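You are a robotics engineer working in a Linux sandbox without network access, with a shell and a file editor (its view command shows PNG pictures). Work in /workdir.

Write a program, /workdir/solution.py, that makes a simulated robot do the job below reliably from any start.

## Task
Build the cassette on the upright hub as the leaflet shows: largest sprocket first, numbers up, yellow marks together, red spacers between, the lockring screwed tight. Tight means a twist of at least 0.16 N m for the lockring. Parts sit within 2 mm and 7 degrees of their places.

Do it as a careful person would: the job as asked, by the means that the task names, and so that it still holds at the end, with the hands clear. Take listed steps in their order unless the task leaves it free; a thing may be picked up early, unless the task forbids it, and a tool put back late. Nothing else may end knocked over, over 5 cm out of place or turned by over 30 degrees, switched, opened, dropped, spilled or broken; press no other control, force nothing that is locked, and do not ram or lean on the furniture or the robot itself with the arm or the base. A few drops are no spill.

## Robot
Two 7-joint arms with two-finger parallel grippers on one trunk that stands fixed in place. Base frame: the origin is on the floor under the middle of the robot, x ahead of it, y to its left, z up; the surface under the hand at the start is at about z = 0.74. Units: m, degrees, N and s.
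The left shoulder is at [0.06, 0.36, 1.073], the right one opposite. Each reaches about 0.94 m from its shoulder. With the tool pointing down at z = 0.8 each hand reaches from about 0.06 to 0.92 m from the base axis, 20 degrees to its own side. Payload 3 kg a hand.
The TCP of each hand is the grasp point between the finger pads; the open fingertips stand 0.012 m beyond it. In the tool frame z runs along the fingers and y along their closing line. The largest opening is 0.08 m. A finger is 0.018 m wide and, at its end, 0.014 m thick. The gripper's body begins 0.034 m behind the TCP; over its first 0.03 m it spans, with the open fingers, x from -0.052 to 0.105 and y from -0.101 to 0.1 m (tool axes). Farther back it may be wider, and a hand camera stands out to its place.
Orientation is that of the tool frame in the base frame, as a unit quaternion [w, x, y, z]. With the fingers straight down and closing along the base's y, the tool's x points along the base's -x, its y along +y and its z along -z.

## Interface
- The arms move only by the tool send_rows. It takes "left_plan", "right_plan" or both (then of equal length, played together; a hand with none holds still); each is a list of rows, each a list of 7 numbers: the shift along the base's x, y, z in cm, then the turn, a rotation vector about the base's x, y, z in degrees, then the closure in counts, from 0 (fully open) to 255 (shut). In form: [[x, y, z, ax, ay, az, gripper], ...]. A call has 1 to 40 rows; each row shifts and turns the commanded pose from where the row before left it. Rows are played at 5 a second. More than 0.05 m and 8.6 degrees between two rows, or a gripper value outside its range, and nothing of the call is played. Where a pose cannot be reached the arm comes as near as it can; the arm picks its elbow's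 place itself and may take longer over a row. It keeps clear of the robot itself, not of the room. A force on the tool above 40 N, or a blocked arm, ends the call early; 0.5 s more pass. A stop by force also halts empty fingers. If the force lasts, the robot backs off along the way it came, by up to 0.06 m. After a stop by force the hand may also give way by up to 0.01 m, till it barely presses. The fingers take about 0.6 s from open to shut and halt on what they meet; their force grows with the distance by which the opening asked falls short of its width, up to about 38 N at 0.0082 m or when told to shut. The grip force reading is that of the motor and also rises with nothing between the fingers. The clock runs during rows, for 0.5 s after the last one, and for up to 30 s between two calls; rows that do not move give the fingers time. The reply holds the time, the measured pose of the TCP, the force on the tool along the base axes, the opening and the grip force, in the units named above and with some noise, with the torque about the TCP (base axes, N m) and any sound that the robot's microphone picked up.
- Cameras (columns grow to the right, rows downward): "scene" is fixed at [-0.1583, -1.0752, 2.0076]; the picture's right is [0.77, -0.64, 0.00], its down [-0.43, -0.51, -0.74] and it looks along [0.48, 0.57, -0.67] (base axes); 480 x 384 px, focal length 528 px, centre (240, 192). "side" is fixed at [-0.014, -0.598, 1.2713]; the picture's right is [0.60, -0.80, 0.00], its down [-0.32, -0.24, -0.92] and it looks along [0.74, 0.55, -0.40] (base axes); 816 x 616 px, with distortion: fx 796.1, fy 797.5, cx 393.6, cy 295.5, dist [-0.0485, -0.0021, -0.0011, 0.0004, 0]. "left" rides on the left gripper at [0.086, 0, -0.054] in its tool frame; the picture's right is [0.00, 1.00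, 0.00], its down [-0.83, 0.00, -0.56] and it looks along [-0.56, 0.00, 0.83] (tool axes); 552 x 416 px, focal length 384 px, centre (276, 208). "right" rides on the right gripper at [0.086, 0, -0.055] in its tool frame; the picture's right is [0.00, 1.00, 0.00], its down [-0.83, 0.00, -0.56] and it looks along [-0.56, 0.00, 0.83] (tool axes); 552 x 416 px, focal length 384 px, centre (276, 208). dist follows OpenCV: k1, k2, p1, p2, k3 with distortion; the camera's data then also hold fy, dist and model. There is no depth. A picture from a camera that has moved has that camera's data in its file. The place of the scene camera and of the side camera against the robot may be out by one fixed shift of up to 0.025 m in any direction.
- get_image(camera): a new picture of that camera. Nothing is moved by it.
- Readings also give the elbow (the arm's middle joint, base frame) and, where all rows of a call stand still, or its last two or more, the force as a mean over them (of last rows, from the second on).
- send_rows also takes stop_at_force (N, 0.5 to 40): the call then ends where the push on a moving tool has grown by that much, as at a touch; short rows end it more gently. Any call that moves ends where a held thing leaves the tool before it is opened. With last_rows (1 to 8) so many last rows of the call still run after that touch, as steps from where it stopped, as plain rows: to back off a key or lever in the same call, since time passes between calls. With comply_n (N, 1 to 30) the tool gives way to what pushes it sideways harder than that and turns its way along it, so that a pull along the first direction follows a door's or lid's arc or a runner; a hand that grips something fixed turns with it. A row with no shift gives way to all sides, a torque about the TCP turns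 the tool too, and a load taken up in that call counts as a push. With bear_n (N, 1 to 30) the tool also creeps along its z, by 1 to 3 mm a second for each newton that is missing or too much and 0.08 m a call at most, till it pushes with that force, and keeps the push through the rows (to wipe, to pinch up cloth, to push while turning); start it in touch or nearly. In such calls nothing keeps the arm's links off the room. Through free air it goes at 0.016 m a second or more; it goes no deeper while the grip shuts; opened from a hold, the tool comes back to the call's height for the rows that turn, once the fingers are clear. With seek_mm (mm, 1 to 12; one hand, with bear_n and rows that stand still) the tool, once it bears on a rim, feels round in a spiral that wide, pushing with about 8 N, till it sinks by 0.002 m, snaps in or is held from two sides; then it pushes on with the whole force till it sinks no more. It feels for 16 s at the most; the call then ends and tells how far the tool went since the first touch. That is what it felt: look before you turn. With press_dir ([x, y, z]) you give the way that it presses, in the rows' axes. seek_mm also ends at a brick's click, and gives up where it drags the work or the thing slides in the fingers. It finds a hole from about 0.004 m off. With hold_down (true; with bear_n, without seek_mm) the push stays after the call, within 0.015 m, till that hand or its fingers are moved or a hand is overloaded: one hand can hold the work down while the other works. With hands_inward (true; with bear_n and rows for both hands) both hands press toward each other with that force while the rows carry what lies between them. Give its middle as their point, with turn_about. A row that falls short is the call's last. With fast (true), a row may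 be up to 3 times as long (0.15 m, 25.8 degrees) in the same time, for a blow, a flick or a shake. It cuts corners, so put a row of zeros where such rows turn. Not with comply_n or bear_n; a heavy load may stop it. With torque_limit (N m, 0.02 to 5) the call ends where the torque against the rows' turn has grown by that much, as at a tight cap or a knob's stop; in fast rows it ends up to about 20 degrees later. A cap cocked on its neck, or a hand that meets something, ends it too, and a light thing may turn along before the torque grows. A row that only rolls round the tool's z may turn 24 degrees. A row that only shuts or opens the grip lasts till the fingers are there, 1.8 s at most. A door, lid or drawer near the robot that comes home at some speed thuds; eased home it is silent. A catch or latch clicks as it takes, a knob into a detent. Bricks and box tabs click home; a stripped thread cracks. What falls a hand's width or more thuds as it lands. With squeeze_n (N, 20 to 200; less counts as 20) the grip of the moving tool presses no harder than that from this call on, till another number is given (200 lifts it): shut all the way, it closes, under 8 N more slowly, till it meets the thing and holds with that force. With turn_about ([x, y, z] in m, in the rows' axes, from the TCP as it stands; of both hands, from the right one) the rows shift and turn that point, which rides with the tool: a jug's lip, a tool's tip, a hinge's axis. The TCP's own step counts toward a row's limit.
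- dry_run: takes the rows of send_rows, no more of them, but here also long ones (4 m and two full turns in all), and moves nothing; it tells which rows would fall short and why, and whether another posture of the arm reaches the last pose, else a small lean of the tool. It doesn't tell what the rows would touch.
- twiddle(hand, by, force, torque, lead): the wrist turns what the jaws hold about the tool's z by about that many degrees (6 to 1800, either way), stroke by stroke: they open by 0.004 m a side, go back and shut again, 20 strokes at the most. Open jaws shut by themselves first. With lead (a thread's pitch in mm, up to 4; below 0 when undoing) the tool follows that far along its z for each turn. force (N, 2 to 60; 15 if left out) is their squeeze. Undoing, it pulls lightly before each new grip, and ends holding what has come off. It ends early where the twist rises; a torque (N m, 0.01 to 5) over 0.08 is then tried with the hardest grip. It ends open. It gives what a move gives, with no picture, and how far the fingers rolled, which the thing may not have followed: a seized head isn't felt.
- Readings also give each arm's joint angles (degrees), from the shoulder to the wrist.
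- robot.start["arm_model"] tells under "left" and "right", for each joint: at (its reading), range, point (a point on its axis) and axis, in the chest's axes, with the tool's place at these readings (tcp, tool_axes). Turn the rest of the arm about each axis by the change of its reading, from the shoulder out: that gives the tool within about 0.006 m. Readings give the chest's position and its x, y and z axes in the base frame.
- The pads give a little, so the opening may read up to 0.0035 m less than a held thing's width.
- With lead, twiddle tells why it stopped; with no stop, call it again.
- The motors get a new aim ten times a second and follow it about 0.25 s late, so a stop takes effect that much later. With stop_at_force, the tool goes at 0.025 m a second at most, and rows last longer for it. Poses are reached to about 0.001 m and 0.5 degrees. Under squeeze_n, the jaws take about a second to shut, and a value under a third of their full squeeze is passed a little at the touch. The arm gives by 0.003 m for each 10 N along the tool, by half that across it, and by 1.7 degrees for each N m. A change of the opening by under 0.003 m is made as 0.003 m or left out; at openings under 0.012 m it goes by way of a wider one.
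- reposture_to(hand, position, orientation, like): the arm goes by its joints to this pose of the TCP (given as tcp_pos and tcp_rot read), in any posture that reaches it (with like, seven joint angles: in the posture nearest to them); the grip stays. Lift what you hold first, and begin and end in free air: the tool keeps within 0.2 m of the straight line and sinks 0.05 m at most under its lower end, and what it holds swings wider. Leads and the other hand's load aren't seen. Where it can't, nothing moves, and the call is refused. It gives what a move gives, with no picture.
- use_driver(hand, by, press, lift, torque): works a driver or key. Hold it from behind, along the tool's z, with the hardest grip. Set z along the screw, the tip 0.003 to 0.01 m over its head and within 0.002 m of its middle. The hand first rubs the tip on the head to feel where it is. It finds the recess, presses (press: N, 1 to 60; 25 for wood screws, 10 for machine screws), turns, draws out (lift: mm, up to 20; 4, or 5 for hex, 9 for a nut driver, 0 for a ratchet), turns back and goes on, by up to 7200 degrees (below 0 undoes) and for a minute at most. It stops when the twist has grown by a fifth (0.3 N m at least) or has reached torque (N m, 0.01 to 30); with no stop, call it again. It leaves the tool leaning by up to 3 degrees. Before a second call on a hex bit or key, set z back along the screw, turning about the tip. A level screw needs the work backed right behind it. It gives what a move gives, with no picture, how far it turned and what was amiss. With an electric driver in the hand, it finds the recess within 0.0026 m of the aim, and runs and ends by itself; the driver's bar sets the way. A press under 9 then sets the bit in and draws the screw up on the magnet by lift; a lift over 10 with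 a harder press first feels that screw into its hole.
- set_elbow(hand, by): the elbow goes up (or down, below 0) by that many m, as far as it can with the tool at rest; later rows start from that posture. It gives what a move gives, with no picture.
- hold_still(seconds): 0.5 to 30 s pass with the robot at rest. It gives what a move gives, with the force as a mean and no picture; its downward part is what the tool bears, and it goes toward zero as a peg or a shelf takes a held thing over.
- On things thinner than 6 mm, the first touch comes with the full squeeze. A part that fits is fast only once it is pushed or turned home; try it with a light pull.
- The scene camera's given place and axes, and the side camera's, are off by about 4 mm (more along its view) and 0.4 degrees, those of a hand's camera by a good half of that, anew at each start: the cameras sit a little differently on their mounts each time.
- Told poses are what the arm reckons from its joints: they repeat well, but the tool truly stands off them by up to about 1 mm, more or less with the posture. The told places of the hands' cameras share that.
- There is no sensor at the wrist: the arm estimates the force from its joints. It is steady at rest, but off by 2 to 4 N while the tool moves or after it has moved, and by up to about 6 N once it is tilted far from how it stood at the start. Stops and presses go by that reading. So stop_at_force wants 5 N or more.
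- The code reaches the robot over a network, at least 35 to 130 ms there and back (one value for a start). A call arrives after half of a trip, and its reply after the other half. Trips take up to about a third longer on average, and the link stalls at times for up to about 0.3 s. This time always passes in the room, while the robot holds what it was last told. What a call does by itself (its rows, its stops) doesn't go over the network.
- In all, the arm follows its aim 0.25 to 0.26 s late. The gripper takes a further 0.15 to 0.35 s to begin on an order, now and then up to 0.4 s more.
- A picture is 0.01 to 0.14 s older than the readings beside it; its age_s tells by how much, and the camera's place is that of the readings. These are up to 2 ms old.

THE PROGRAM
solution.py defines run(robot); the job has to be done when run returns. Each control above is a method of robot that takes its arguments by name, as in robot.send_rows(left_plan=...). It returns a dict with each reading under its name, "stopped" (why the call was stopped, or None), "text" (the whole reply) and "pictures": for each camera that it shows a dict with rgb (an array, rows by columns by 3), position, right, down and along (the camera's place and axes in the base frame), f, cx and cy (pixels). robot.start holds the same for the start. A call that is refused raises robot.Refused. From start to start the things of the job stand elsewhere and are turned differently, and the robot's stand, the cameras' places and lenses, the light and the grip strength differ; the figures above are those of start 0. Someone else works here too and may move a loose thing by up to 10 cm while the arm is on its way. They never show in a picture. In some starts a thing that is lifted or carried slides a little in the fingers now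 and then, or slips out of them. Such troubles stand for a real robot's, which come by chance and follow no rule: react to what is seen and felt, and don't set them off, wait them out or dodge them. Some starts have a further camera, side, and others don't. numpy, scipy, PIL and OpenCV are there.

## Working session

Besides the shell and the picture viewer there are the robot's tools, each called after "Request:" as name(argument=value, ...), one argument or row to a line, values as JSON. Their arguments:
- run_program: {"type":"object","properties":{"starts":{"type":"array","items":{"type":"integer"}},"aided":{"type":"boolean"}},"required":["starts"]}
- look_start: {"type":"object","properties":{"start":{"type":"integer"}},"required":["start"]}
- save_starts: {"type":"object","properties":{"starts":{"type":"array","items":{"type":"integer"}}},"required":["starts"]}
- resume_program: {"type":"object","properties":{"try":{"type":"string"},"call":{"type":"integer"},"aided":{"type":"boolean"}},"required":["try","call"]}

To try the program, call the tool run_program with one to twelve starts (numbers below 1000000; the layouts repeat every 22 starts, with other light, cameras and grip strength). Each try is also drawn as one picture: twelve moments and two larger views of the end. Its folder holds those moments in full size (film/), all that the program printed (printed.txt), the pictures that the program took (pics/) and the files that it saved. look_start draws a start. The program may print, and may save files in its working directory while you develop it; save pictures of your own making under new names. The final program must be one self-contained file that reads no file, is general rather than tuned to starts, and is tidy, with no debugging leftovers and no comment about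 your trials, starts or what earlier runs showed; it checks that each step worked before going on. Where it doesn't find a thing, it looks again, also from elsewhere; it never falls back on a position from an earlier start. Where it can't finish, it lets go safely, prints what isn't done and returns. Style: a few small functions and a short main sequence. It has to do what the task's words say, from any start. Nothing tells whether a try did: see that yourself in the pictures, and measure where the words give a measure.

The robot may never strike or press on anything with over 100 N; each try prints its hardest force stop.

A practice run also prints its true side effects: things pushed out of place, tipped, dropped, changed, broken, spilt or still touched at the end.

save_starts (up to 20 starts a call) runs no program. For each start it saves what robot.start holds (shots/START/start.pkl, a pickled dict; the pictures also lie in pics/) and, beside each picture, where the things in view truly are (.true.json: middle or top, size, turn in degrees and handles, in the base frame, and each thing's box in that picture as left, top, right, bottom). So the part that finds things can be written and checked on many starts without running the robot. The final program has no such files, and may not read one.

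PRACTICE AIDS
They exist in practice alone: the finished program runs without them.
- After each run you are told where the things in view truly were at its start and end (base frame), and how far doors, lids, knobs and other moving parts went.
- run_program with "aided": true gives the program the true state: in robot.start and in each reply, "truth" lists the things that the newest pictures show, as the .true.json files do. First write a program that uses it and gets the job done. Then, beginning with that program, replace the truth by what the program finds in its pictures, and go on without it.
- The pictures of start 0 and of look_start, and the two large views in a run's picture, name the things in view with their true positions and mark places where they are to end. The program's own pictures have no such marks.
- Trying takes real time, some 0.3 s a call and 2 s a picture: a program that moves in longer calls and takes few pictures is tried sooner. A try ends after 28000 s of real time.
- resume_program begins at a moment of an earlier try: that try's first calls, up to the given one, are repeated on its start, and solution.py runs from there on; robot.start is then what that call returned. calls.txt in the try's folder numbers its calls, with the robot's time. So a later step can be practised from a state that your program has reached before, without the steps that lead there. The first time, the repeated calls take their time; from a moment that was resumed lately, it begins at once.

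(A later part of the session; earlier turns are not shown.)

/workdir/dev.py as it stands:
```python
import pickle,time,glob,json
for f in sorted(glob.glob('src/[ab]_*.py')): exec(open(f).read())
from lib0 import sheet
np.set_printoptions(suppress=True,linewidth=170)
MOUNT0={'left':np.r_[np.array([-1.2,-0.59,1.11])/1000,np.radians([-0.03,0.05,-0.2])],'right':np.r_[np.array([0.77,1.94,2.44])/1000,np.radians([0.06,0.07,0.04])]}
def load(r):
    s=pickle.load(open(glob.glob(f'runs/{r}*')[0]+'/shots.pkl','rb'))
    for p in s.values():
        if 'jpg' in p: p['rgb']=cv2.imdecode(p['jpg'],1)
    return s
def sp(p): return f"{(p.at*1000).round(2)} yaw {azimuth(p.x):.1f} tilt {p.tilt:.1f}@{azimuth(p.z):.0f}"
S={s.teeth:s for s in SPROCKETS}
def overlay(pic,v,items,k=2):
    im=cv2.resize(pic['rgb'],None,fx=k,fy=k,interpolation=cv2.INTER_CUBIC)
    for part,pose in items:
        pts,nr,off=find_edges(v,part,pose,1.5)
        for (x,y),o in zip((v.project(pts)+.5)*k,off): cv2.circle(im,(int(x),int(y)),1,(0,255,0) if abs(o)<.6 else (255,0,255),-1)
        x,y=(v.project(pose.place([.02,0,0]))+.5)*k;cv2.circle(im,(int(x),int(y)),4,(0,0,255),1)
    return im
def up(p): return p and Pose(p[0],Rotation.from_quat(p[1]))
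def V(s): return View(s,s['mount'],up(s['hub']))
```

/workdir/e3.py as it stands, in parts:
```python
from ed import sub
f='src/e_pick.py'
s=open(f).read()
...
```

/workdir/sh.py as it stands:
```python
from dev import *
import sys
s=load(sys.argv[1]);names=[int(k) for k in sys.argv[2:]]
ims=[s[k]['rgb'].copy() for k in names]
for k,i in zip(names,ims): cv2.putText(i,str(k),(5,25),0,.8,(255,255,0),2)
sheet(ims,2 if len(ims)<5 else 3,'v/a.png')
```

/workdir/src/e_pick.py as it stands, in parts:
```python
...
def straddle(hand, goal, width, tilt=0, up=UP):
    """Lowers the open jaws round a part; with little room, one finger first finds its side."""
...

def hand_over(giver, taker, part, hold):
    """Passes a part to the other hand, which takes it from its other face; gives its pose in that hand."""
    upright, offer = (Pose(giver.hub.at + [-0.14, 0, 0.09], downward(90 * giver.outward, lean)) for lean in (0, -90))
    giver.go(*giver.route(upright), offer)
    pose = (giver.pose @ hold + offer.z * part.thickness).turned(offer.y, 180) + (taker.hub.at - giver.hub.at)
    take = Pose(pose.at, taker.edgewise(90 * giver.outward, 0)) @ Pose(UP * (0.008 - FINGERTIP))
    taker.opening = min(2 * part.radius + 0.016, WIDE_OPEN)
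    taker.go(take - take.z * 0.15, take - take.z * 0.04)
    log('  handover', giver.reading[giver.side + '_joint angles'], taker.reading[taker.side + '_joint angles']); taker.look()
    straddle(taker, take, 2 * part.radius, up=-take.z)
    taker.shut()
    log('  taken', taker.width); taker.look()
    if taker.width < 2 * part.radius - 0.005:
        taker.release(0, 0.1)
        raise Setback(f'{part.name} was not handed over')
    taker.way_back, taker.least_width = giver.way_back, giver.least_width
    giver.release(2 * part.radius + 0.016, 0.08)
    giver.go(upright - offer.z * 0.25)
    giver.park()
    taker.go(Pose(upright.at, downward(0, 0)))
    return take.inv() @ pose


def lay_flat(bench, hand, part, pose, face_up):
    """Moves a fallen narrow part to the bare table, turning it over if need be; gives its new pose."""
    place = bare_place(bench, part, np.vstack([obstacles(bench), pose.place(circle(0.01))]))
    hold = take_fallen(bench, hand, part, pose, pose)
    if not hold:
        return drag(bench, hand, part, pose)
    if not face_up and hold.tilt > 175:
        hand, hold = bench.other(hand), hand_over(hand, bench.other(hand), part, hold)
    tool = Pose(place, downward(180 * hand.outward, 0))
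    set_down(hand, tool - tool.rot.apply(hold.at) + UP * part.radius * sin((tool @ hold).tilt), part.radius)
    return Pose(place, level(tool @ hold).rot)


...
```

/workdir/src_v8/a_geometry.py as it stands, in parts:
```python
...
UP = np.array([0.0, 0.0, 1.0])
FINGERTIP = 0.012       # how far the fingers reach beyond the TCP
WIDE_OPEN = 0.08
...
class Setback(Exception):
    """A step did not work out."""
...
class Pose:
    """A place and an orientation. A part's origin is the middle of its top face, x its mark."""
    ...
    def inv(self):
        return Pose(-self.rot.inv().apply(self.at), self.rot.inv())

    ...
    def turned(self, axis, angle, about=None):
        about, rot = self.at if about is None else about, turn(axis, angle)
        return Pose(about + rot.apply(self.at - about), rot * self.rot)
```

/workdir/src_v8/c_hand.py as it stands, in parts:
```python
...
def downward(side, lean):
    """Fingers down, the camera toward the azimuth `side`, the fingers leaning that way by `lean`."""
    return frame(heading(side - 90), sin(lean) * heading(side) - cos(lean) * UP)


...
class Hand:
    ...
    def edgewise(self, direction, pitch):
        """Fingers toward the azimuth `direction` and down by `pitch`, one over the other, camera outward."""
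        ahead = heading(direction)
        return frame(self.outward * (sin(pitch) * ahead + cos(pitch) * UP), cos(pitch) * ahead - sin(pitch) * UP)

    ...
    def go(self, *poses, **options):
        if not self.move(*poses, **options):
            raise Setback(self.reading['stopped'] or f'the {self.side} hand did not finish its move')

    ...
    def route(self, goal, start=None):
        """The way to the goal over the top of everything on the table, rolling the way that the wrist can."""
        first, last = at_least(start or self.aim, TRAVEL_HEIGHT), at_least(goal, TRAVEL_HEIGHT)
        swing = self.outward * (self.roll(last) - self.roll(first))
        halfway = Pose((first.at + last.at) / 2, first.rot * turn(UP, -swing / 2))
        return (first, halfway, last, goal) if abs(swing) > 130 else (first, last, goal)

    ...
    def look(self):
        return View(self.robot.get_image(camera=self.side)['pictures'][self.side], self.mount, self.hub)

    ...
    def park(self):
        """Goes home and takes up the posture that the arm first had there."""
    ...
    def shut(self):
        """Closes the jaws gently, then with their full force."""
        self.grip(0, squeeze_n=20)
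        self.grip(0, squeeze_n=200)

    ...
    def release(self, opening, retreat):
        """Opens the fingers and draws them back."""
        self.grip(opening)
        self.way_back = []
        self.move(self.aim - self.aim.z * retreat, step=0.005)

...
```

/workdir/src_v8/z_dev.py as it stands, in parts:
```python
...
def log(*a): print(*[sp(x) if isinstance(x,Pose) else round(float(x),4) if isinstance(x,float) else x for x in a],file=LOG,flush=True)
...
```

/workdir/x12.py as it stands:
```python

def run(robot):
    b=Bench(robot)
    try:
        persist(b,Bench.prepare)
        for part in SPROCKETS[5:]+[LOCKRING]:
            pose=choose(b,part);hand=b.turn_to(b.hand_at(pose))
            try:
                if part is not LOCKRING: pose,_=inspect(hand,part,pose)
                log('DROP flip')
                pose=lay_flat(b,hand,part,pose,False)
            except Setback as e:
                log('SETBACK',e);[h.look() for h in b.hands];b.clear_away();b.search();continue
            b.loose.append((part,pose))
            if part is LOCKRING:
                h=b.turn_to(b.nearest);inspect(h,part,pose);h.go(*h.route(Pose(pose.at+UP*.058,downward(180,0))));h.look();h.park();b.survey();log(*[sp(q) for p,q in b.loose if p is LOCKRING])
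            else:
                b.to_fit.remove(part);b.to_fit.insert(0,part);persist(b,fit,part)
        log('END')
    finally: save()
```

```bash
cd /workdir && awk '/DROP/{f=1} f' runs/053_start1/log.txt | grep -v "ELBOW\|suspect" | cut -c1-220 | head -80
```

```text
DROP flip
fallen grip [745.63 383.92 784.12] yaw 46.3 tilt 180.0@0 hits 0 0
  miss [0.04 0.15 0.38]
  gripped 0.0771 0.0779
  handover [7.4, 27.6, 0.2, 114.5, 95.6, 85.5, -142.4] [137.3, -93.9, -95.7, 114.5, 5.2, 18.0, -191.6]
[41]  miss [-0.14 -0.12  0.31]
  taken 0.0765
   right t=291.2 [628.5  82.5 992.1] F[0.2, -0.5, 1.4] w0.0765   nt 1 at its end (1 is at the shoulder); short by 0.001 m and 5.0 degrees) right 
SETBACK the right hand did not finish its move
   right t=304.1 [686.8 128.8 997.1] F[-0.9, 0.4, 0.9] w0.0765   : row 15 (row 15: the arm is stretched; short by 0.033 m and 4.0 degrees) right 
   right t=305.4 [685.9 131.6 992.6] F[-1.0, -1.1, 1.5] w0.0765   an: row 3 (row 3: the arm is stretched; short by 0.005 m and 0.0 degrees) right 
   right t=308.8 [ 684.   130.8 1007.1] F[0.1, 0.0, 1.2] w0.0801   an: row 4 (row 4: the arm is stretched; short by 0.006 m and 0.0 degrees) right 
[49][50][51][52]survey missing [] ['sprocket 18 [688.03 124.28 744.1 ] yaw 9.9 tilt 0.2@87', 'lockring [595.46  13.64 748.48] yaw -0.0 tilt 2.2@-149']
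===== sprocket 16 [ 746.02 -282.04  776.7 ] yaw 151.3 tilt 0.3@107
[53]inspect sprocket 16 [ 745.45 -282.    776.44] yaw 151.3 tilt 0.1@29 1.0 [114.43]
DROP flip
fallen grip [ 745.45 -282.    784.14] yaw -61.0 tilt 180.0@-0 hits 0 0
  miss [-0.55  0.8  -0.54]
  gripped 0.0684 0.0699
   left t=408.9 [ 607.2  297.6 1017.8] F[0.0, 0.9, 0.6] w0.0801   stopped in row 9 (left hand): the arm was blocked (forearm on something outside)
SETBACK stopped in row 9 (left hand): the arm was blocked (forearm on something outside); the commanded pose is now the measured one
[54][55]   left t=410.2 [ 607.1  297.9 1018. ] F[-0.5, 1.0, 1.6] w0.0801   stopped in row 3 (left hand): the arm was blocked
   left t=411.3 [ 601.3  296.6 1022.6] F[0.6, 2.0, 0.3] w0.0801   stopped in row 2 (left hand): the arm was blocked
   right t=421.8 [731.6 -50.3 992.2] F[0.9, 0.0, 2.8] w0.0684   2, 5 at its end (1 is at the shoulder); short by 0.014 m and 8.0 degrees) right 
   right t=424.0 [ 733.1  -64.  1001.4] F[-0.1, 1.0, 1.9] w0.0684   2, 5 at its end (1 is at the shoulder); short by 0.017 m and 8.0 degrees) right 
   right t=426.0 [ 731.   -71.6 1008.7] F[2.8, -0.3, 1.0] w0.0684   2, 5 at its end (1 is at the shoulder); short by 0.012 m and 4.0 degrees) right 
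   right t=428.3 [ 729.8  -78.3 1014.1] F[0.6, -0.5, 1.1] w0.0684   2, 5 at its end (1 is at the shoulder); short by 0.013 m and 3.0 degrees) right 
[60][61][62][63]survey missing [] ['sprocket 18 [688.53 123.07 744.06] yaw 10.0 tilt 0.2@157', 'lockring [595.98  13.29 748.45] yaw -0.0 tilt 1.7@-119']
===== sprocket 14 [742.68 272.06 776.72] yaw 147.0 tilt 0.2@84
[64]inspect sprocket 14 [741.74 271.71 776.35] yaw 147.0 tilt 0.1@7 1.0 [114.49]
DROP flip
fallen grip [741.74 271.71 784.04] yaw -82.5 tilt 180.0@-0 hits 0 0
  miss [ 0.16 -0.31  0.06]
  gripped 0.0606 0.0619
   left t=550.9 [627.5  85.  992.2] F[0.5, -0.7, 0.8] w0.0111   stopped in row 33 (left hand): the held thing left the tool
SLIP [627.5  85.  992.2] yaw 89.7 tilt 153.7@-90
SETBACK the left hand did not finish its move
[71][72][73][74]survey missing [] ['sprocket 18 [688.02 123.   744.37] yaw 10.0 tilt 0.4@148', 'lockring [595.28  13.19 748.48] yaw -0.0 tilt 2.1@-139', 'sprocket 14 [626.75  83.52 747.08] yaw -37.7 tilt 0.4@60']
===== sprocket 12 [750.04 488.35 777.53] yaw 179.5 tilt 0.1@65
[75]inspect sprocket 12 [749.08 489.81 776.88] yaw 179.3 tilt 0.4@29 1.0 [97.66]
DROP flip
fallen grip [749.07 489.81 784.53] yaw 118.7 tilt 180.0@0 hits 0 0
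  miss [ 0.13 -0.21 -0.43]
  gripped 0.0534 0.0539
  handover [12.4, 27.3, -5.3, 115.3, 97.8, 87.1, -142.3] [137.6, -90.2, -96.5, 114.5, 13.8, 18.6, -197.5]
[76]  miss [-0.04 -0.16 -0.42]
  taken 0.0525
   right t=685.1 [626.9  82.3 991.7] F[-0.3, -1.8, -0.6] w0.0525   nt 1 at its end (1 is at the shoulder); short by 0.002 m and 4.0 degrees) right 
SETBACK the right hand did not finish its move
   right t=698.9 [ 678.2  136.  1003.1] F[0.4, 1.0, -1.5] w0.0525   : row 19 (row 19: the arm is stretched; short by 0.006 m and 1.0 degrees) right 
   right t=700.0 [ 678.5  137.6 1000.8] F[-1.6, -0.1, -0.3] w0.0525   an: row 2 (row 2: the arm is stretched; short by 0.004 m and 0.0 degrees) right 
   right t=703.8 [ 676.3  135.7 1013.9] F[-1.4, -0.6, -1.4] w0.0645   an: row 4 (row 4: the arm is stretched; short by 0.005 m and 0.0 degrees) right 
[84][85][86][87]survey missing ['sprocket 12'] ['lockring [595.23  13.47 748.45] yaw 0.0 tilt 1.8@-175', 'sprocket 14 [626.99  83.87 747.67] yaw -37.7 tilt 0.2@68', 'sprocket 18 [687.98 123.26 744.72] yaw 10.0 tilt 0.5@-
[88]inspect sprocket 12 [ 743.43 -129.08  776.3 ] yaw 7.6 tilt 13.7@99 0.2464 [0.]
[89]inspect sprocket 12 [ 750.43 -136.33  788.45] yaw -1.9 tilt 23.4@20 0.3271 [0.]
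[90]inspect sprocket 12 [ 733.31 -119.14  768.91] yaw -133.9 tilt 55.6@131 0.3585 [95.37]
[91]inspect sprocket 12 [ 750.57 -132.35  767.07] yaw -5.6 tilt 70.5@81 0.3962 [0.]
[92]inspect sprocket 12 [ 737.11 -161.69  778.53] yaw 2.3 tilt 20.8@-95 0.2931 [0.]
[93]inspect sprocket 12 [ 737.35 -162.52  776.48] yaw 2.6 tilt 23.9@-84 0.3704 [0.]
[94]inspect sprocket 12 [ 705.22 -129.95  779.39] yaw 16.8 tilt 32.8@-44 0.3491 [0.]
[95]inspect sprocket 12 [ 710.3  -156.48  769.07] yaw 16.4 tilt 44.4@175 0.3585 [0.]
===== lockring [595.23  13.47 748.45] yaw 0.0 tilt 1.8@-175
DROP flip
fallen grip [595.3   13.47 754.95] yaw 117.9 tilt 180.0@0 hits 0 0
  miss [ 0.1   0.03 -0.35]
  gripped 0.0396 0.0404
  handover [6.0, 27.4, 1.9, 114.9, 95.5, 84.6, -142.6] [136.7, -95.0, -95.7, 115.0, 1.8, 18.2, -189.1]
[96]  miss [-0.32 -0.23 -0.03]
  taken 0.0396
   right t=890.7 [627.6  81.8 991.4] F[-0.7, -1.8, -0.2] w0.0396   nt 1 at its end (1 is at the shoulder); short by 0.001 m and 4.0 degrees) right 
SETBACK the right hand did not finish its move
[104][105][106][107]survey missing ['sprocket 12'] ['lockring [595.82  13.28 748.44] yaw -0.0 tilt 2.8@-124', 'sprocket 14 [626.53  83.55 746.71] yaw -37.7 tilt 0.7@62', 'sprocket 18 [687.77 123.01 743.63] yaw 9.9 tilt 0
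[108]inspect sprocket 12 [ 737.18 -161.71  779.33] yaw 3.0 tilt 20.6@-93 0.2832 [0.]
[109]inspect sprocket 12 [ 737.28 -161.21  779.77] yaw 1.1 tilt 21.6@-95 0.367 [0.]
[110]inspect sprocket 12 [ 736.69 -118.45  754.23] yaw -120.9 tilt 72.0@146 0.4216 [120.69]
[111]inspect sprocket 12 [ 708.86 -153.96  761.16] yaw 12.4 tilt 59.9@156 0.3269 [0.]
[112]inspect sprocket 12 [892.76 429.36 761.84] yaw -5.9 tilt 11.5@68 0.1875 [0.]
[113]inspect sprocket 12 [892.74 428.33 764.71] yaw -1.2 tilt 9.0@-17 0.2393 [0.]
[114]inspect sprocket 12 [901.07 441.26 772.1 ] yaw -1.0 tilt 23.4@-136 0.3426 [0.]
[115]inspect sprocket 12 [906.57 451.   773.28] yaw -1.1 tilt 12.2@-56 0.175 [0.]
```

```bash
cd /workdir && cat > e4.py <<'E'
from ed import sub
f='src/e_pick.py'
s=open(f).read()
a=s.index('def hand_over');b=s.index('def lay_flat')
s=s[:a]+'''def turn_inward(hand, gap):
    """Points the hand at the other one, this far short of the middle; gives the poses that lead back."""
    at = hand.hub.at + [-0.14, gap * hand.outward, 0.09]
    upright, inward = (Pose(at, downward(90 * hand.outward, lean)) for lean in (0, -90))
    hand.go(*hand.route(upright), inward)
    return inward, upright


def hand_over(giver, taker, part, hold):
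    """Passes a part to the other hand, which takes it from its other face; gives its pose in that hand."""
    taker.opening = min(2 * part.radius + 0.016, WIDE_OPEN)
    offer, upright = turn_inward(giver, 0)
    takers_way = turn_inward(taker, 0.15)
    pose = (giver.pose @ hold + offer.z * part.thickness).turned(offer.y, 180) + (taker.hub.at - giver.hub.at)
    take = Pose(pose.at, taker.edgewise(90 * giver.outward, 0)) @ Pose(UP * (0.008 - FINGERTIP))
    taker.go(take - take.z * 0.06)
    log('  handover', giver.reading[giver.side + '_joint angles'], taker.reading[taker.side + '_joint angles']); taker.look()
    straddle(taker, take, 2 * part.radius, up=-take.z)
    taker.shut()
    log('  taken', taker.width); taker.look()
    if taker.width < 2 * part.radius - 0.005:
        taker.release(0, 0.1)
        raise Setback(f'{part.name} was not handed over')
    taker.way_back, taker.least_width = giver.way_back, giver.least_width
    giver.release(2 * part.radius + 0.016, 0.08)
    giver.go(upright - offer.z * 0.25)
    giver.park()
    taker.go(*(Pose(take.at, step.rot) for step in takers_way))
    return take.inv() @ pose


'''+s[b:]
open(f,'w').write(s)
E
python e4.py && python mk.py x12.py; python sh.py 053_start1 41 42 96 97
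```

```text
(no output)
```

View /workdir/v/a.png

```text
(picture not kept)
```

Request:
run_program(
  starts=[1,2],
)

```text
start 1: the program ran to its end; ended at 1579 s after 678 calls; force stops 2, the hardest at 40 N; side effects: none; picture: runs/054_start1/film.png
truly, at the start (base frame, m): cassette sprocket middle [0.873, 0.459, 0.775], turned -70.0 degrees; cassette sprocket middle [0.868, 0.299, 0.775], turned -70.0 degrees; cassette sprocket middle [0.749, 0.491, 0.775], turned -91.0 degrees; cassette sprocket middle [0.745, 0.385, 0.775], turned -107.0 degrees; cassette sprocket middle [0.742, 0.273, 0.775], turned -123.0 degrees; spacer ring middle [0.65, 0.489, 0.775], turned -92.0 degrees; spacer ring middle [0.648, 0.414, 0.775], turned -92.0 degrees; spacer ring middle [0.646, 0.339, 0.775], turned -92.0 degrees; spacer ring middle [0.644, 0.264, 0.775], turned -92.0 degrees; cassette sprocket middle [0.863, -0.127, 0.775], turned -95.0 degrees; cassette sprocket middle [0.871, -0.287, 0.775], turned -93.0 degrees; cassette sprocket middle [0.733, -0.144, 0.775], turned -119.0 degrees; cassette sprocket middle [0.746, -0.283, 0.775], turned -119.0 degrees; spacer ring middle [0.639, -0.106, 0.775], turned -87.0 degrees; spacer ring middle [0.643, -0.181, 0.775], turned -87.0 degrees; spacer ring middle [0.646, -0.256, 0.775], turned -87.0 degrees
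truly, at the end (base frame, m): cassette sprocket middle [0.873, 0.459, 0.775], turned -70.0 degrees; cassette sprocket middle [0.868, 0.299, 0.775], turned -70.0 degrees; cassette sprocket middle [0.768, 0.085, 0.87], turned -90.0 degrees; cassette sprocket middle [0.768, 0.085, 0.865], turned -91.0 degrees; cassette sprocket middle [0.768, 0.085, 0.868], turned -90.0 degrees; spacer ring middle [0.651, 0.488, 0.775], turned -92.0 degrees; spacer ring middle [0.648, 0.414, 0.775], turned -92.0 degrees; spacer ring middle [0.646, 0.339, 0.775], turned -92.0 degrees; spacer ring middle [0.644, 0.264, 0.775], turned -92.0 degrees; cassette sprocket middle [0.863, -0.127, 0.775], turned -95.0 degrees; cassette sprocket middle [0.871, -0.287, 0.775], turned -93.0 degrees; cassette sprocket middle [0.733, -0.144, 0.775], turned -119.0 degrees; cassette sprocket middle [0.768, 0.085, 0.867], turned -91.0 degrees; spacer ring middle [0.639, -0.106, 0.775], turned -87.0 degrees; spacer ring middle [0.643, -0.181, 0.775], turned -87.0 degrees; spacer ring middle [0.646, -0.256, 0.775], turned -87.0 degrees
A part has slipped from the left hand
Trying again: the left hand did not finish its move

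start 2: the program crashed; ended at 1245 s after 554 calls; force stops 0; side effects: cog is still touched; picture: runs/054_start2/film.png
truly, at the start (base frame, m): cassette sprocket middle [0.861, 0.32, 0.775], turned -65.0 degrees; cassette sprocket middle [0.87, 0.16, 0.775], turned -65.0 degrees; cassette sprocket middle [0.734, 0.341, 0.775], turned -86.0 degrees; cassette sprocket middle [0.74, 0.235, 0.775], turned -102.0 degrees; cassette sprocket middle [0.747, 0.123, 0.775], turned -118.0 degrees; spacer ring middle [0.637, 0.329, 0.775], turned -87.0 degrees; spacer ring middle [0.641, 0.255, 0.775], turned -87.0 degrees; spacer ring middle [0.645, 0.18, 0.775], turned -87.0 degrees; spacer ring middle [0.65, 0.105, 0.775], turned -87.0 degrees; cassette sprocket middle [0.848, -0.207, 0.775], turned -107.0 degrees; cassette sprocket middle [0.823, -0.365, 0.775], turned -105.0 degrees; cassette sprocket middle [0.717, -0.197, 0.775], turned -131.0 degrees; cassette sprocket middle [0.701, -0.336, 0.775], turned -130.0 degrees; spacer ring middle [0.633, -0.14, 0.775], turned -99.0 degrees; spacer ring middle [0.621, -0.215, 0.775], turned -99.0 degrees; spacer ring middle [0.61, -0.289, 0.775], turned -99.0 degrees
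truly, at the end (base frame, m): cassette sprocket middle [0.86, 0.32, 0.775], turned -65.0 degrees; cassette sprocket middle [0.869, 0.16, 0.775], turned -65.0 degrees; cassette sprocket middle [0.734, 0.34, 0.775], turned -86.0 degrees; cassette sprocket middle [0.627, -0.003, 0.993], turned -180.0 degrees; cassette sprocket middle [0.746, 0.123, 0.775], turned -118.0 degrees; spacer ring middle [0.636, 0.329, 0.775], turned -87.0 degrees; spacer ring middle [0.641, 0.254, 0.775], turned -87.0 degrees; spacer ring middle [0.645, 0.179, 0.775], turned -87.0 degrees; spacer ring middle [0.649, 0.105, 0.775], turned -87.0 degrees; cassette sprocket middle [0.851, -0.207, 0.776], turned -106.0 degrees; cassette sprocket middle [0.823, -0.365, 0.775], turned -105.0 degrees; cassette sprocket middle [0.723, -0.194, 0.773], turned -134.0 degrees; cassette sprocket middle [0.701, -0.336, 0.775], turned -130.0 degrees; spacer ring middle [0.633, -0.14, 0.775], turned -99.0 degrees; spacer ring middle [0.62, -0.216, 0.775], turned -122.0 degrees; spacer ring middle [0.61, -0.289, 0.775], turned -99.0 degrees
Trying again: stopped in row 11 (left hand): the arm was blocked (forearm on something outside); the commanded pose is now the measured one
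Trying again: stopped in row 11 (left hand): the arm was blocked (forearm on something outside); the commanded pose is now the measured one
A part has slipped from the right hand
Trying again: stopped in row 1 (left hand): the arm was blocked (forearm on something outside); the commanded pose is now the measured one
Trying again: stopped in row 1 (left hand): the arm was blocked (forearm on something outside); the commanded pose is now the measured one
Traceback (most recent call last):
  File "solution.py", line 1507, in run
    b.to_fit.remove(part);b.to_fit.insert(0,part);persist(b,fit,part)
                                                  ~~~~~~~^^^^^^^^^^^^
  File "solution.py", line 1438, in persist
    return step(bench, *arguments)
  File "solution.py", line 1368, in fit
    hand, hold = take_narrow(bench, part, pose)
                 ~~~~~~~~~~~^^^^^^^^^^^^^^^^^^^
  File "solution.py", line 1190, in take_narrow
    pose = lay_flat(bench, bench.turn_to(hand), part, pose, face_up)
  File "solution.py", line 1115, in lay_flat
    hand, hold = bench.other(hand), hand_over(hand, bench.other(hand), part, hold)
                                    ~~~~~~~~~^^^^^^^^^^^^^^^^^^^^^^^^^^^^^^^^^^^^^
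  File "solution.py", line 1092, in hand_over
    taker.go(take - take.z * 0.06)
    ~~~~~~~~^^^^^^^^^^^^^^^^^^^^^^
  File "solution.py", line 424, in go
    raise Setback(self.reading['stopped'] or f'the {self.side} hand did not finish its move')
<run_path>.Setback: stopped in row 1 (left hand): the arm was blocked (forearm on something outside); the commanded pose is now the measured one
```

```bash
cd /workdir; awk '/DROP/{f=1} f' runs/054_start1/log.txt | grep -v "suspect\|sight\|miss \[\|survey" | grep -v "ELBOW" | cut -c1-200 | head -90
```

```text
DROP flip
fallen grip [745.42 383.91 784.87] yaw -156.0 tilt 180.0@0 hits 0 0
  gripped 0.0771 0.0779
  handover [23.6, 28.4, -17.9, 115.2, 101.1, 91.8, -141.8] [-45.2, 88.4, 82.9, 115.7, 17.0, 20.8, -199.8]
  taken 0.0759
   right t=312.2 [627.9 124.7 752.2] F[-1.0, 0.8, 0.4] w0.0759   stopped in row 9 (right hand): FORCE
  set down [-0.04  0.53  6.41]
===== sprocket 18 [627.94 124.17 741.6 ] yaw -131.0 tilt 0.0@0
[43]inspect sprocket 18 [628.83 122.45 742.94] yaw -7.7 tilt 0.2@6 1.0 [0.]
[44]inspect sprocket 18 [629.01 122.36 743.22] yaw -7.7 tilt 0.6@-36 1.0 [0.]
[45]inspect sprocket 18 [629.22 122.32 742.93] yaw -7.7 tilt 0.2@-84 1.0 [0.]
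[46]inspect sprocket 18 [629.49 122.8  742.12] yaw -7.7 tilt 0.1@9 1.0 [0.]
fallen grip [629.49 122.8  749.81] yaw 144.4 tilt 180.0@0 hits 0 0
   left t=366.9 [631.7 125.5 756. ] F[0.0, 1.1, -0.3] w0.0801   stopped in row 8 (left hand): FORCE
   left t=372.0 [628.6 121.9 751.6] F[0.8, 0.2, 1.0] w0.0768   stopped in row 1 (left hand): the force on the tool passed its limit at 40 N (the readings are from after the stop)
  gripped 0.0765 0.0779
   MISS left [ 0.4  -0.23  2.29] 0.2159 [629.2 121.6 812.1]
   left t=382.2 [627.7  84.  992. ] F[0.8, -1.5, -1.6] w0.0   stopped in row 15 (left hand): the held thing left the tool
SLIP [627.7  84.  992. ] yaw 90.3 tilt 163.2@-90
SETBACK the left hand did not finish its move
===== sprocket 18 [629.86  74.86 745.72] yaw 2.7 tilt 0.3@-2
[57]inspect sprocket 18 [628.86  73.8  743.11] yaw 2.8 tilt 0.3@106 1.0 [0.]
[58]inspect sprocket 18 [629.06  73.17 743.42] yaw 2.7 tilt 0.1@9 1.0 [0.]
[59]inspect sprocket 18 [628.72  73.39 743.04] yaw 2.8 tilt 0.2@-35 1.0 [0.]
[60]inspect sprocket 18 [629.3   73.78 742.64] yaw 2.8 tilt 0.3@33 1.0 [0.]
fallen grip [629.29  73.77 750.3 ] yaw -146.7 tilt 180.0@0 hits 0 0
   MISS left [0.29 0.61 2.2 ] 0.4171 [627.8  77.1 756. ]
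   MISS left [-0.78  2.01  1.9 ] 0.8015 [628.5  75.8 755.7]
   MISS left [ 0.95 -1.37  1.4 ] 0.1654 [630.9  71.4 751.7]
   MISS left [ 0.75 -1.17  1.5 ] 0.1654 [630.7  71.6 751.8]
  gripped 0.0762 0.0779
   MISS left [-0.55 -0.97 -3.5 ] 0.4647 [629.4  71.8 806.8]
  handover [25.7, 29.1, -20.3, 115.0, 102.2, 93.1, -141.7] [-44.0, 82.3, 81.2, 114.3, 30.0, 23.5, -208.7]
[61]   MISS right [ 0.17 -2.   -0.09] 0.258 [630.   66.  987.9]
   MISS right [-0.23 -2.1  -0.19] 0.1646 [629.6  65.9 991. ]
  taken 0.0774
   right t=559.0 [597.2 143.9 752.5] F[-0.3, -0.3, 1.0] w0.0774   stopped in row 10 (right hand): FORCE
  set down [ 0.29 -0.27  6.74]
[63]inspect sprocket 18 [598.53 142.08 742.91] yaw -119.8 tilt 0.1@-171 1.0 [110.82]
grip sprocket 18 side 6 lean 0.0
[64]take sprocket 18 [599.05 142.31 743.11] yaw -119.8 tilt 0.2@172 1.0
   MISS left [ 1.46 -0.41  1.55] 0.2871 [600.5 141.9 756.6]
  gripped 0.0771
   MISS left [-0.45  0.71 -2.21] 0.385 [597.5 143.5 779.4]
  reached [-0.54 -0.04 -5.08] yaw 0.0 tilt 0.2@82 release -0.0358
[67]SEAT sprocket 18 [ 0.68 -0.34  0.9 ] yaw 0.1 tilt 0.1 54 0.99
===== sprocket 16 [ 745.75 -281.29  775.9 ] yaw 150.9 tilt 0.2@15
[68]inspect sprocket 16 [ 745.53 -282.28  776.3 ] yaw 150.9 tilt 0.3@-138 1.0 [112.77]
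DROP flip
fallen grip [ 745.53 -282.28  783.96] yaw 132.3 tilt 180.0@0 hits 0 0
  gripped 0.069 0.0699
  handover [23.3, 34.3, 2.1, 103.5, 108.5, 73.0, -140.9] [-65.6, 73.7, 78.1, 121.2, 30.6, 41.0, -208.7]
  taken 0.0684
[70]   left t=709.2 [627.4 123.7 752.3] F[0.8, 0.6, 0.4] w0.0684   stopped in row 9 (left hand): FORCE
  set down [-0.54 -0.47  6.29]
===== sprocket 16 [627.94 124.17 741.6 ] yaw 108.7 tilt 0.0@0
[71]inspect sprocket 16 [627.36 123.14 743.26] yaw 2.3 tilt 0.2@-13 1.0 [0.]
[72]inspect sprocket 16 [627.11 123.54 743.38] yaw 2.4 tilt 0.8@45 1.0 [0.]
[73]inspect sprocket 16 [627.6  123.17 742.63] yaw 2.4 tilt 0.3@-91 1.0 [0.]
[74]inspect sprocket 16 [627.84 122.82 742.84] yaw 2.4 tilt 0.2@-37 1.0 [0.]
fallen grip [627.84 122.82 750.51] yaw -172.4 tilt 180.0@0 hits 0 0
  gripped 0.0693 0.0699
  handover [-19.7, 31.1, 30.9, 115.0, 86.9, 73.2, -142.9] [-45.7, 90.0, 83.2, 116.3, 14.3, 20.0, -198.6]
  taken 0.0687
   right t=822.1 [593.2  84.5 756.1] F[-1.7, -1.5, -0.9] w0.0687   stopped in row 8 (right hand): FORCE
  set down [ 0.31  0.33 10.26]
[77]inspect sprocket 16 [592.83  83.07 742.77] yaw 26.7 tilt 0.3@-14 1.0 [106.35]
grip sprocket 16 side 6 lean 0.0
[78]take sprocket 16 [593.3   82.5  742.56] yaw 26.7 tilt 0.2@-19 1.0
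  gripped 0.069
  reached [ 0.25  0.52 -5.44] yaw 0.1 tilt 0.1@-50 release -0.0342
[81]SEAT sprocket 16 [ 0.1  -0.52  0.68] yaw -0.0 tilt 0.5 -1 0.66
===== sprocket 14 [743.39 272.99 778.44] yaw 146.6 tilt 0.5@81
[82]inspect sprocket 14 [742.09 271.92 776.99] yaw 146.5 tilt 0.3@-104 1.0 [114.9]
DROP flip
fallen grip [742.09 271.92 784.66] yaw 165.8 tilt 180.0@0 hits 0 0
  gripped 0.0609 0.0619
  handover [25.7, 29.0, -20.1, 114.9, 102.2, 92.9, -141.3] [-45.9, 91.6, 83.5, 116.3, 9.2, 19.9, -194.2]
  taken 0.0606
   right t=974.9 [628.2 125.1 752.4] F[-1.3, -1.6, 0.8] w0.0606   stopped in row 10 (right hand): FORCE
  set down [0.26 0.93 6.67]
===== sprocket 14 [627.94 124.17 741.6 ] yaw -108.9 tilt 0.0@0
[85]inspect sprocket 14 [627.6  123.88 743.04] yaw 4.8 tilt 0.3@-51 1.0 [0.]
[86]inspect sprocket 14 [627.78 123.59 743.97] yaw 4.8 tilt 0.7@82 1.0 [0.]
[87]inspect sprocket 14 [627.66 123.57 742.63] yaw 4.8 tilt 0.3@-113 1.0 [0.]
[88]inspect sprocket 14 [628.01 123.4  742.79] yaw 4.8 tilt 0.3@6 1.0 [0.]
fallen grip [628.01 123.4  750.46] yaw 141.1 tilt 180.0@0 hits 0 0
   left t=1028.4 [627.5 123.2 752. ] F[1.9, 0.4, -0.4] w0.0687   stopped in row 1 (left hand): the force on the tool passed its limit at 40 N (the readings are from after the stop)
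  gripped 0.0603 0.0619
  handover [20.8, 28.0, -14.6, 115.2, 100.6, 90.3, -142.0] [-44.4, 82.7, 81.5, 115.0, 29.5, 22.8, -208.5]
```

```bash
cd /workdir && awk '/DROP/{f=1} f' runs/054_start2/log.txt | grep -v "suspect\|sight\|miss \[\|survey" | cut -c1-200 | head -50; cat kin.py | head -60
```

```text
DROP flip
fallen grip [740.37 234.46 783.82] yaw 131.8 tilt 180.0@0 hits 0 0
  gripped 0.0766 0.0779
  handover [20.7, 30.5, -3.0, 110.0, 105.7, 79.7, -141.7] [-59.2, 88.9, 82.2, 121.0, 10.8, 28.9, -195.5]
  taken 0.0773
[43]   ELBOW [0.1229, 0.369, 1.3929] [0.58 0.36 1.05] home [0.1231, 0.361, 1.3931] [ 0. -0. -0.  0.  0. -0. -0.]
   right t=306.3 [597.   -3.4 752.7] F[-0.4, 0.7, -1.6] w0.0773   stopped in row 11 (right hand): FORCE
  set down [0.52 0.51 6.63]
===== sprocket 18 [596.48  -3.91 741.6 ] yaw -53.8 tilt 0.0@0
[44]inspect sprocket 18 [596.67  -3.22 742.5 ] yaw -2.2 tilt 0.2@24 1.0 [0.]
[45]inspect sprocket 18 [596.19  -3.13 742.76] yaw -2.1 tilt 0.8@124 1.0 [0.]
[46]inspect sprocket 18 [596.32  -3.25 742.49] yaw -2.2 tilt 0.3@164 1.0 [0.]
[47]inspect sprocket 18 [596.17  -3.25 742.33] yaw -2.2 tilt 0.1@136 1.0 [0.]
fallen grip [596.17  -3.25 750.02] yaw -89.0 tilt 180.0@-0 hits 0 0
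   right t=360.6 [592.9  -3.5 756.9] F[0.1, -0.1, -0.5] w0.08   stopped in row 8 (right hand): FORCE
   MISS right [ 0.93 -0.07  2.48] 0.3966 [598.3  -3.3 752.5]
  gripped 0.0766 0.0779
   left t=387.2 [619.6  64.7 986.2] F[-1.1, -0.4, -0.4] w0.08   stopped in row 11 (left hand): the arm was blocked (forearm on something outside)
SETBACK stopped in row 11 (left hand): the arm was blocked (forearm on something outside); the commanded pose is now the measured one
[48][49]   left t=389.2 [620.   51.3 984.8] F[0.1, -0.6, -1.4] w0.08   stopped in row 3 (left hand): the arm was blocked
   left t=390.3 [609.2  55.2 995.4] F[-0.7, 0.8, -1.2] w0.08   stopped in row 2 (left hand): the arm was blocked
   left t=391.3 [608.9  54.6 995.8] F[0.2, 0.3, -1.5] w0.08   stopped in row 3 (left hand): the arm was blocked (forearm on something outside)
   left t=392.2 [607.4  53.7 996.7] F[-0.1, 0.8, -1.8] w0.08   stopped in row 2 (left hand): the arm was blocked
   left t=393.1 [607.2  52.6 996.9] F[-0.1, 1.2, -0.8] w0.08   stopped in row 3 (left hand): the arm was blocked (forearm on something outside)
   left t=394.0 [604.2  51.4 998.3] F[-0.4, -0.2, -1.3] w0.08   stopped in row 2 (left hand): the arm was blocked
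   left t=395.1 [603.5  46.  999.5] F[-0.8, -0.5, -2.0] w0.08   stopped in row 3 (left hand): the arm was blocked
   left t=395.8 [603.1  45.3 999.8] F[-0.5, 0.0, -1.3] w0.08   stopped in row 1 (left hand): the arm was blocked (forearm on something outside)
   ELBOW [0.299, 0.5011, 1.2458] [0.6  0.05 1.  ] home [0.1239, 0.361, 1.393] [ 0. -0.  0.  0.  0.  0. -0.]
   right t=407.8 [ 719.8 -132.3  995. ] F[-2.4, -2.5, -4.4] w0.0766   5, 7 at its end (1 is at the shoulder); short by 0.005 m and 4.0 degrees) right 
   right t=409.8 [ 710.6 -139.9 1005.7] F[-1.4, -2.4, -4.7] w0.0766   5, 7 at its end (1 is at the shoulder); short by 0.01 m and 6.0 degrees) right j
   right t=412.0 [ 706.5 -148.5 1014.9] F[-3.6, -1.7, -3.9] w0.0766   nt 5 at its end (1 is at the shoulder); short by 0.006 m and 3.0 degrees) right 
   right t=414.4 [ 703.2 -154.8 1024.8] F[-2.6, -1.4, -4.2] w0.0766   2, 5 at its end (1 is at the shoulder); short by 0.011 m and 4.0 degrees) right 
   MISS right [0.53 0.63 2.48] 0.2012 [597.9  -2.6 752.5]
[50][51][52]   ELBOW [0.224, 0.3671, 1.355] [0.72 0.36 1.02] home [0.124, 0.3601, 1.3929] [-2. -0.  2.  0.  0. -0. -0.]
===== sprocket 18 [598.31  -2.14 744.32] yaw -1.0 tilt 0.2@11
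[56]inspect sprocket 18 [597.36  -2.15 742.29] yaw -0.9 tilt 0.4@16 1.0 [0.]
[57]inspect sprocket 18 [597.16  -2.13 742.42] yaw -0.9 tilt 0.7@156 1.0 [0.]
[58]inspect sprocket 18 [597.43  -2.59 742.3 ] yaw -1.0 tilt 0.1@110 1.0 [0.]
[59]inspect sprocket 18 [596.86  -1.89 742.73] yaw -0.9 tilt 0.1@180 1.0 [0.]
fallen grip [596.86  -1.89 750.41] yaw 134.6 tilt 180.0@0 hits 0 0
   right t=528.8 [599.4   1.1 756.9] F[1.0, 0.3, -0.3] w0.08   stopped in row 8 (right hand): FORCE
   MISS right [1.09 0.43 1.99] 0.505 [597.1  -2.3 752.4]
  gripped 0.0771 0.0779
   left t=558.6 [619.   65.  985.4] F[1.1, 0.0, -2.2] w0.08   stopped in row 11 (left hand): the arm was blocked (forearm on something outside)
SETBACK stopped in row 11 (left hand): the arm was blocked (forearm on something outside); the commanded pose is now the measured one
[60][61]   left t=560.2 [616.4  53.3 988.3] F[-0.3, -0.2, -1.9] w0.08   stopped in row 3 (left hand): the arm was blocked
   left t=561.0 [615.2  52.2 989.2] F[-0.8, 1.0, -2.9] w0.08   stopped in row 2 (left hand): the arm was blocked (forearm on something outside)
   left t=562.1 [615.5  51.2 989.6] F[-0.5, 0.9, -2.7] w0.08   stopped in row 3 (left hand): the arm was blocked (forearm on something outside)
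   left t=562.9 [614.8  50.1 990.6] F[-0.3, 0.3, -2.6] w0.08   stopped in row 2 (left hand): the arm was blocked (forearm on something outside)
   left t=563.9 [614.5  48.8 991.1] F[0.0, -0.2, -2.9] w0.08   stopped in row 3 (left hand): the arm was blocked (forearm on something outside)
from dev import *
exec(open('src/c_hand.py').read())
st=pickle.load(open('shots/0/start.pkl','rb'))
AM=st['arm_model'];CH=np.array([0,0,1.073])
def fk(side,q):
    m=AM[side];T=Pose(CH);pts=[]
    for a,p,ax,qq in zip(m['at'],m['point'],m['axis'],q):
        pts.append(T.place(p));T=T@Pose([0,0,0]).turned(np.array(ax)/np.linalg.norm(ax),qq-a,np.array(p))
    return T@Pose(m['tcp'],Rotation.from_matrix(np.array(m['tool_axes']).T)),np.array(pts)
def ik(side,goal,q0,fix=None):
    lo,hi=np.array(AM[side]['range']).T
    def f(q):
        T,_=fk(side,q);e=goal.inv()@T
        return np.r_[e.at*1000,e.rot.as_rotvec()*300,[] if fix is None else [(q[fix[0]]-fix[1])]]
    r=least_squares(f,np.clip(q0,lo+1,hi-1),bounds=(lo,hi));return r.x,np.abs(r.fun).max()
class R: start=st
L,Rt=Hand(R,'left'),Hand(R,'right')
if __name__=='__main__':
    for side,q in(('left',[86.1,95.7,-63.9,91.1,76.3,-27.6,-71.4]),('right',[88.1,99.0,-67.7,99.0,64.3,-25.6,-53.8])):
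        T,p=fk(side,q);print(T.at.round(3),'elbow',p[3].round(3),'wrist',p[4].round(3))
    rng=np.random.default_rng(0)
    for h,y in((L,-.065),(L,.085),(Rt,-.085)):
      for A in(-20,-10,0,10,20):
        goal=Pose([.768,y,.89]-heading(A*h.outward)*.05,h.edgewise(A*h.outward,0));out=[]
        for k in range(25):
            lo,hi=np.array(AM[h.side]['range']).T
            q,e=ik(h.side,goal,rng.uniform(lo,hi))
            if e<.05:
                T,p=fk(h.side,q);out.append((round(p[4][2],3),p[3].round(2).tolist(),q.round().tolist()))
        print(h.side,y,A,len(out))
        for o in sorted(out,reverse=True)[::4][:5]:print('   ',*o)
```

```bash
cd /workdir && tail -14 runs/054_start1/log.txt | cut -c1-200; n=$(grep -o "\[[0-9]*\]inspect lockring" runs/054_start1/log.txt | tail -1 | tr -dc 0-9); echo $n; python sh.py 054_start1 $n $((n+1)) $((n+2)) 3
```

```text
fallen grip [593.67  14.45 755.04] yaw 130.2 tilt 180.0@0 hits 0 0
  miss [-0.17 -0.95  0.16]
  gripped 0.0387 0.0404
  handover [-5.3, 28.0, 14.5, 115.0, 92.2, 80.0, -142.7] [-45.6, 90.5, 83.3, 116.3, 12.1, 19.7, -196.2]
[112]  miss [ 0.89 -0.53 -0.44]
  taken 0.0387
[113]   ELBOW [0.275, 0.386, 1.317] [0.63 0.16 0.99] home [0.122, 0.361, 1.394] [-4. -0.  4.  0.  0. -1. -0.]
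   right t=1519.7 [628.5 114.9 752.3] F[-0.8, -1.1, 0.9] w0.0387   stopped in row 12 (right hand): FORCE
  set down [0.56 0.73 3.47]
[114]inspect lockring [628.39 113.35 742.62] yaw 0.0 tilt 2.4@-97 0.9333 
[115]   ELBOW [0.125, 0.3769, 1.393] [0.58 0.36 1.05] home [0.124, 0.3629, 1.3929] [ 2. -0. -2.  0. -0. -0. -0.]
[116][117][118][119]   ELBOW [0.1241, 0.362, 1.393] [0.58 0.36 1.05] home [0.1241, 0.362, 1.393] [-1. -0.  1.  0.  0. -0. -1.]
[120][121][122][123][628.79 114.24 748.49] yaw -0.1 tilt 2.6@-126
END
114
```

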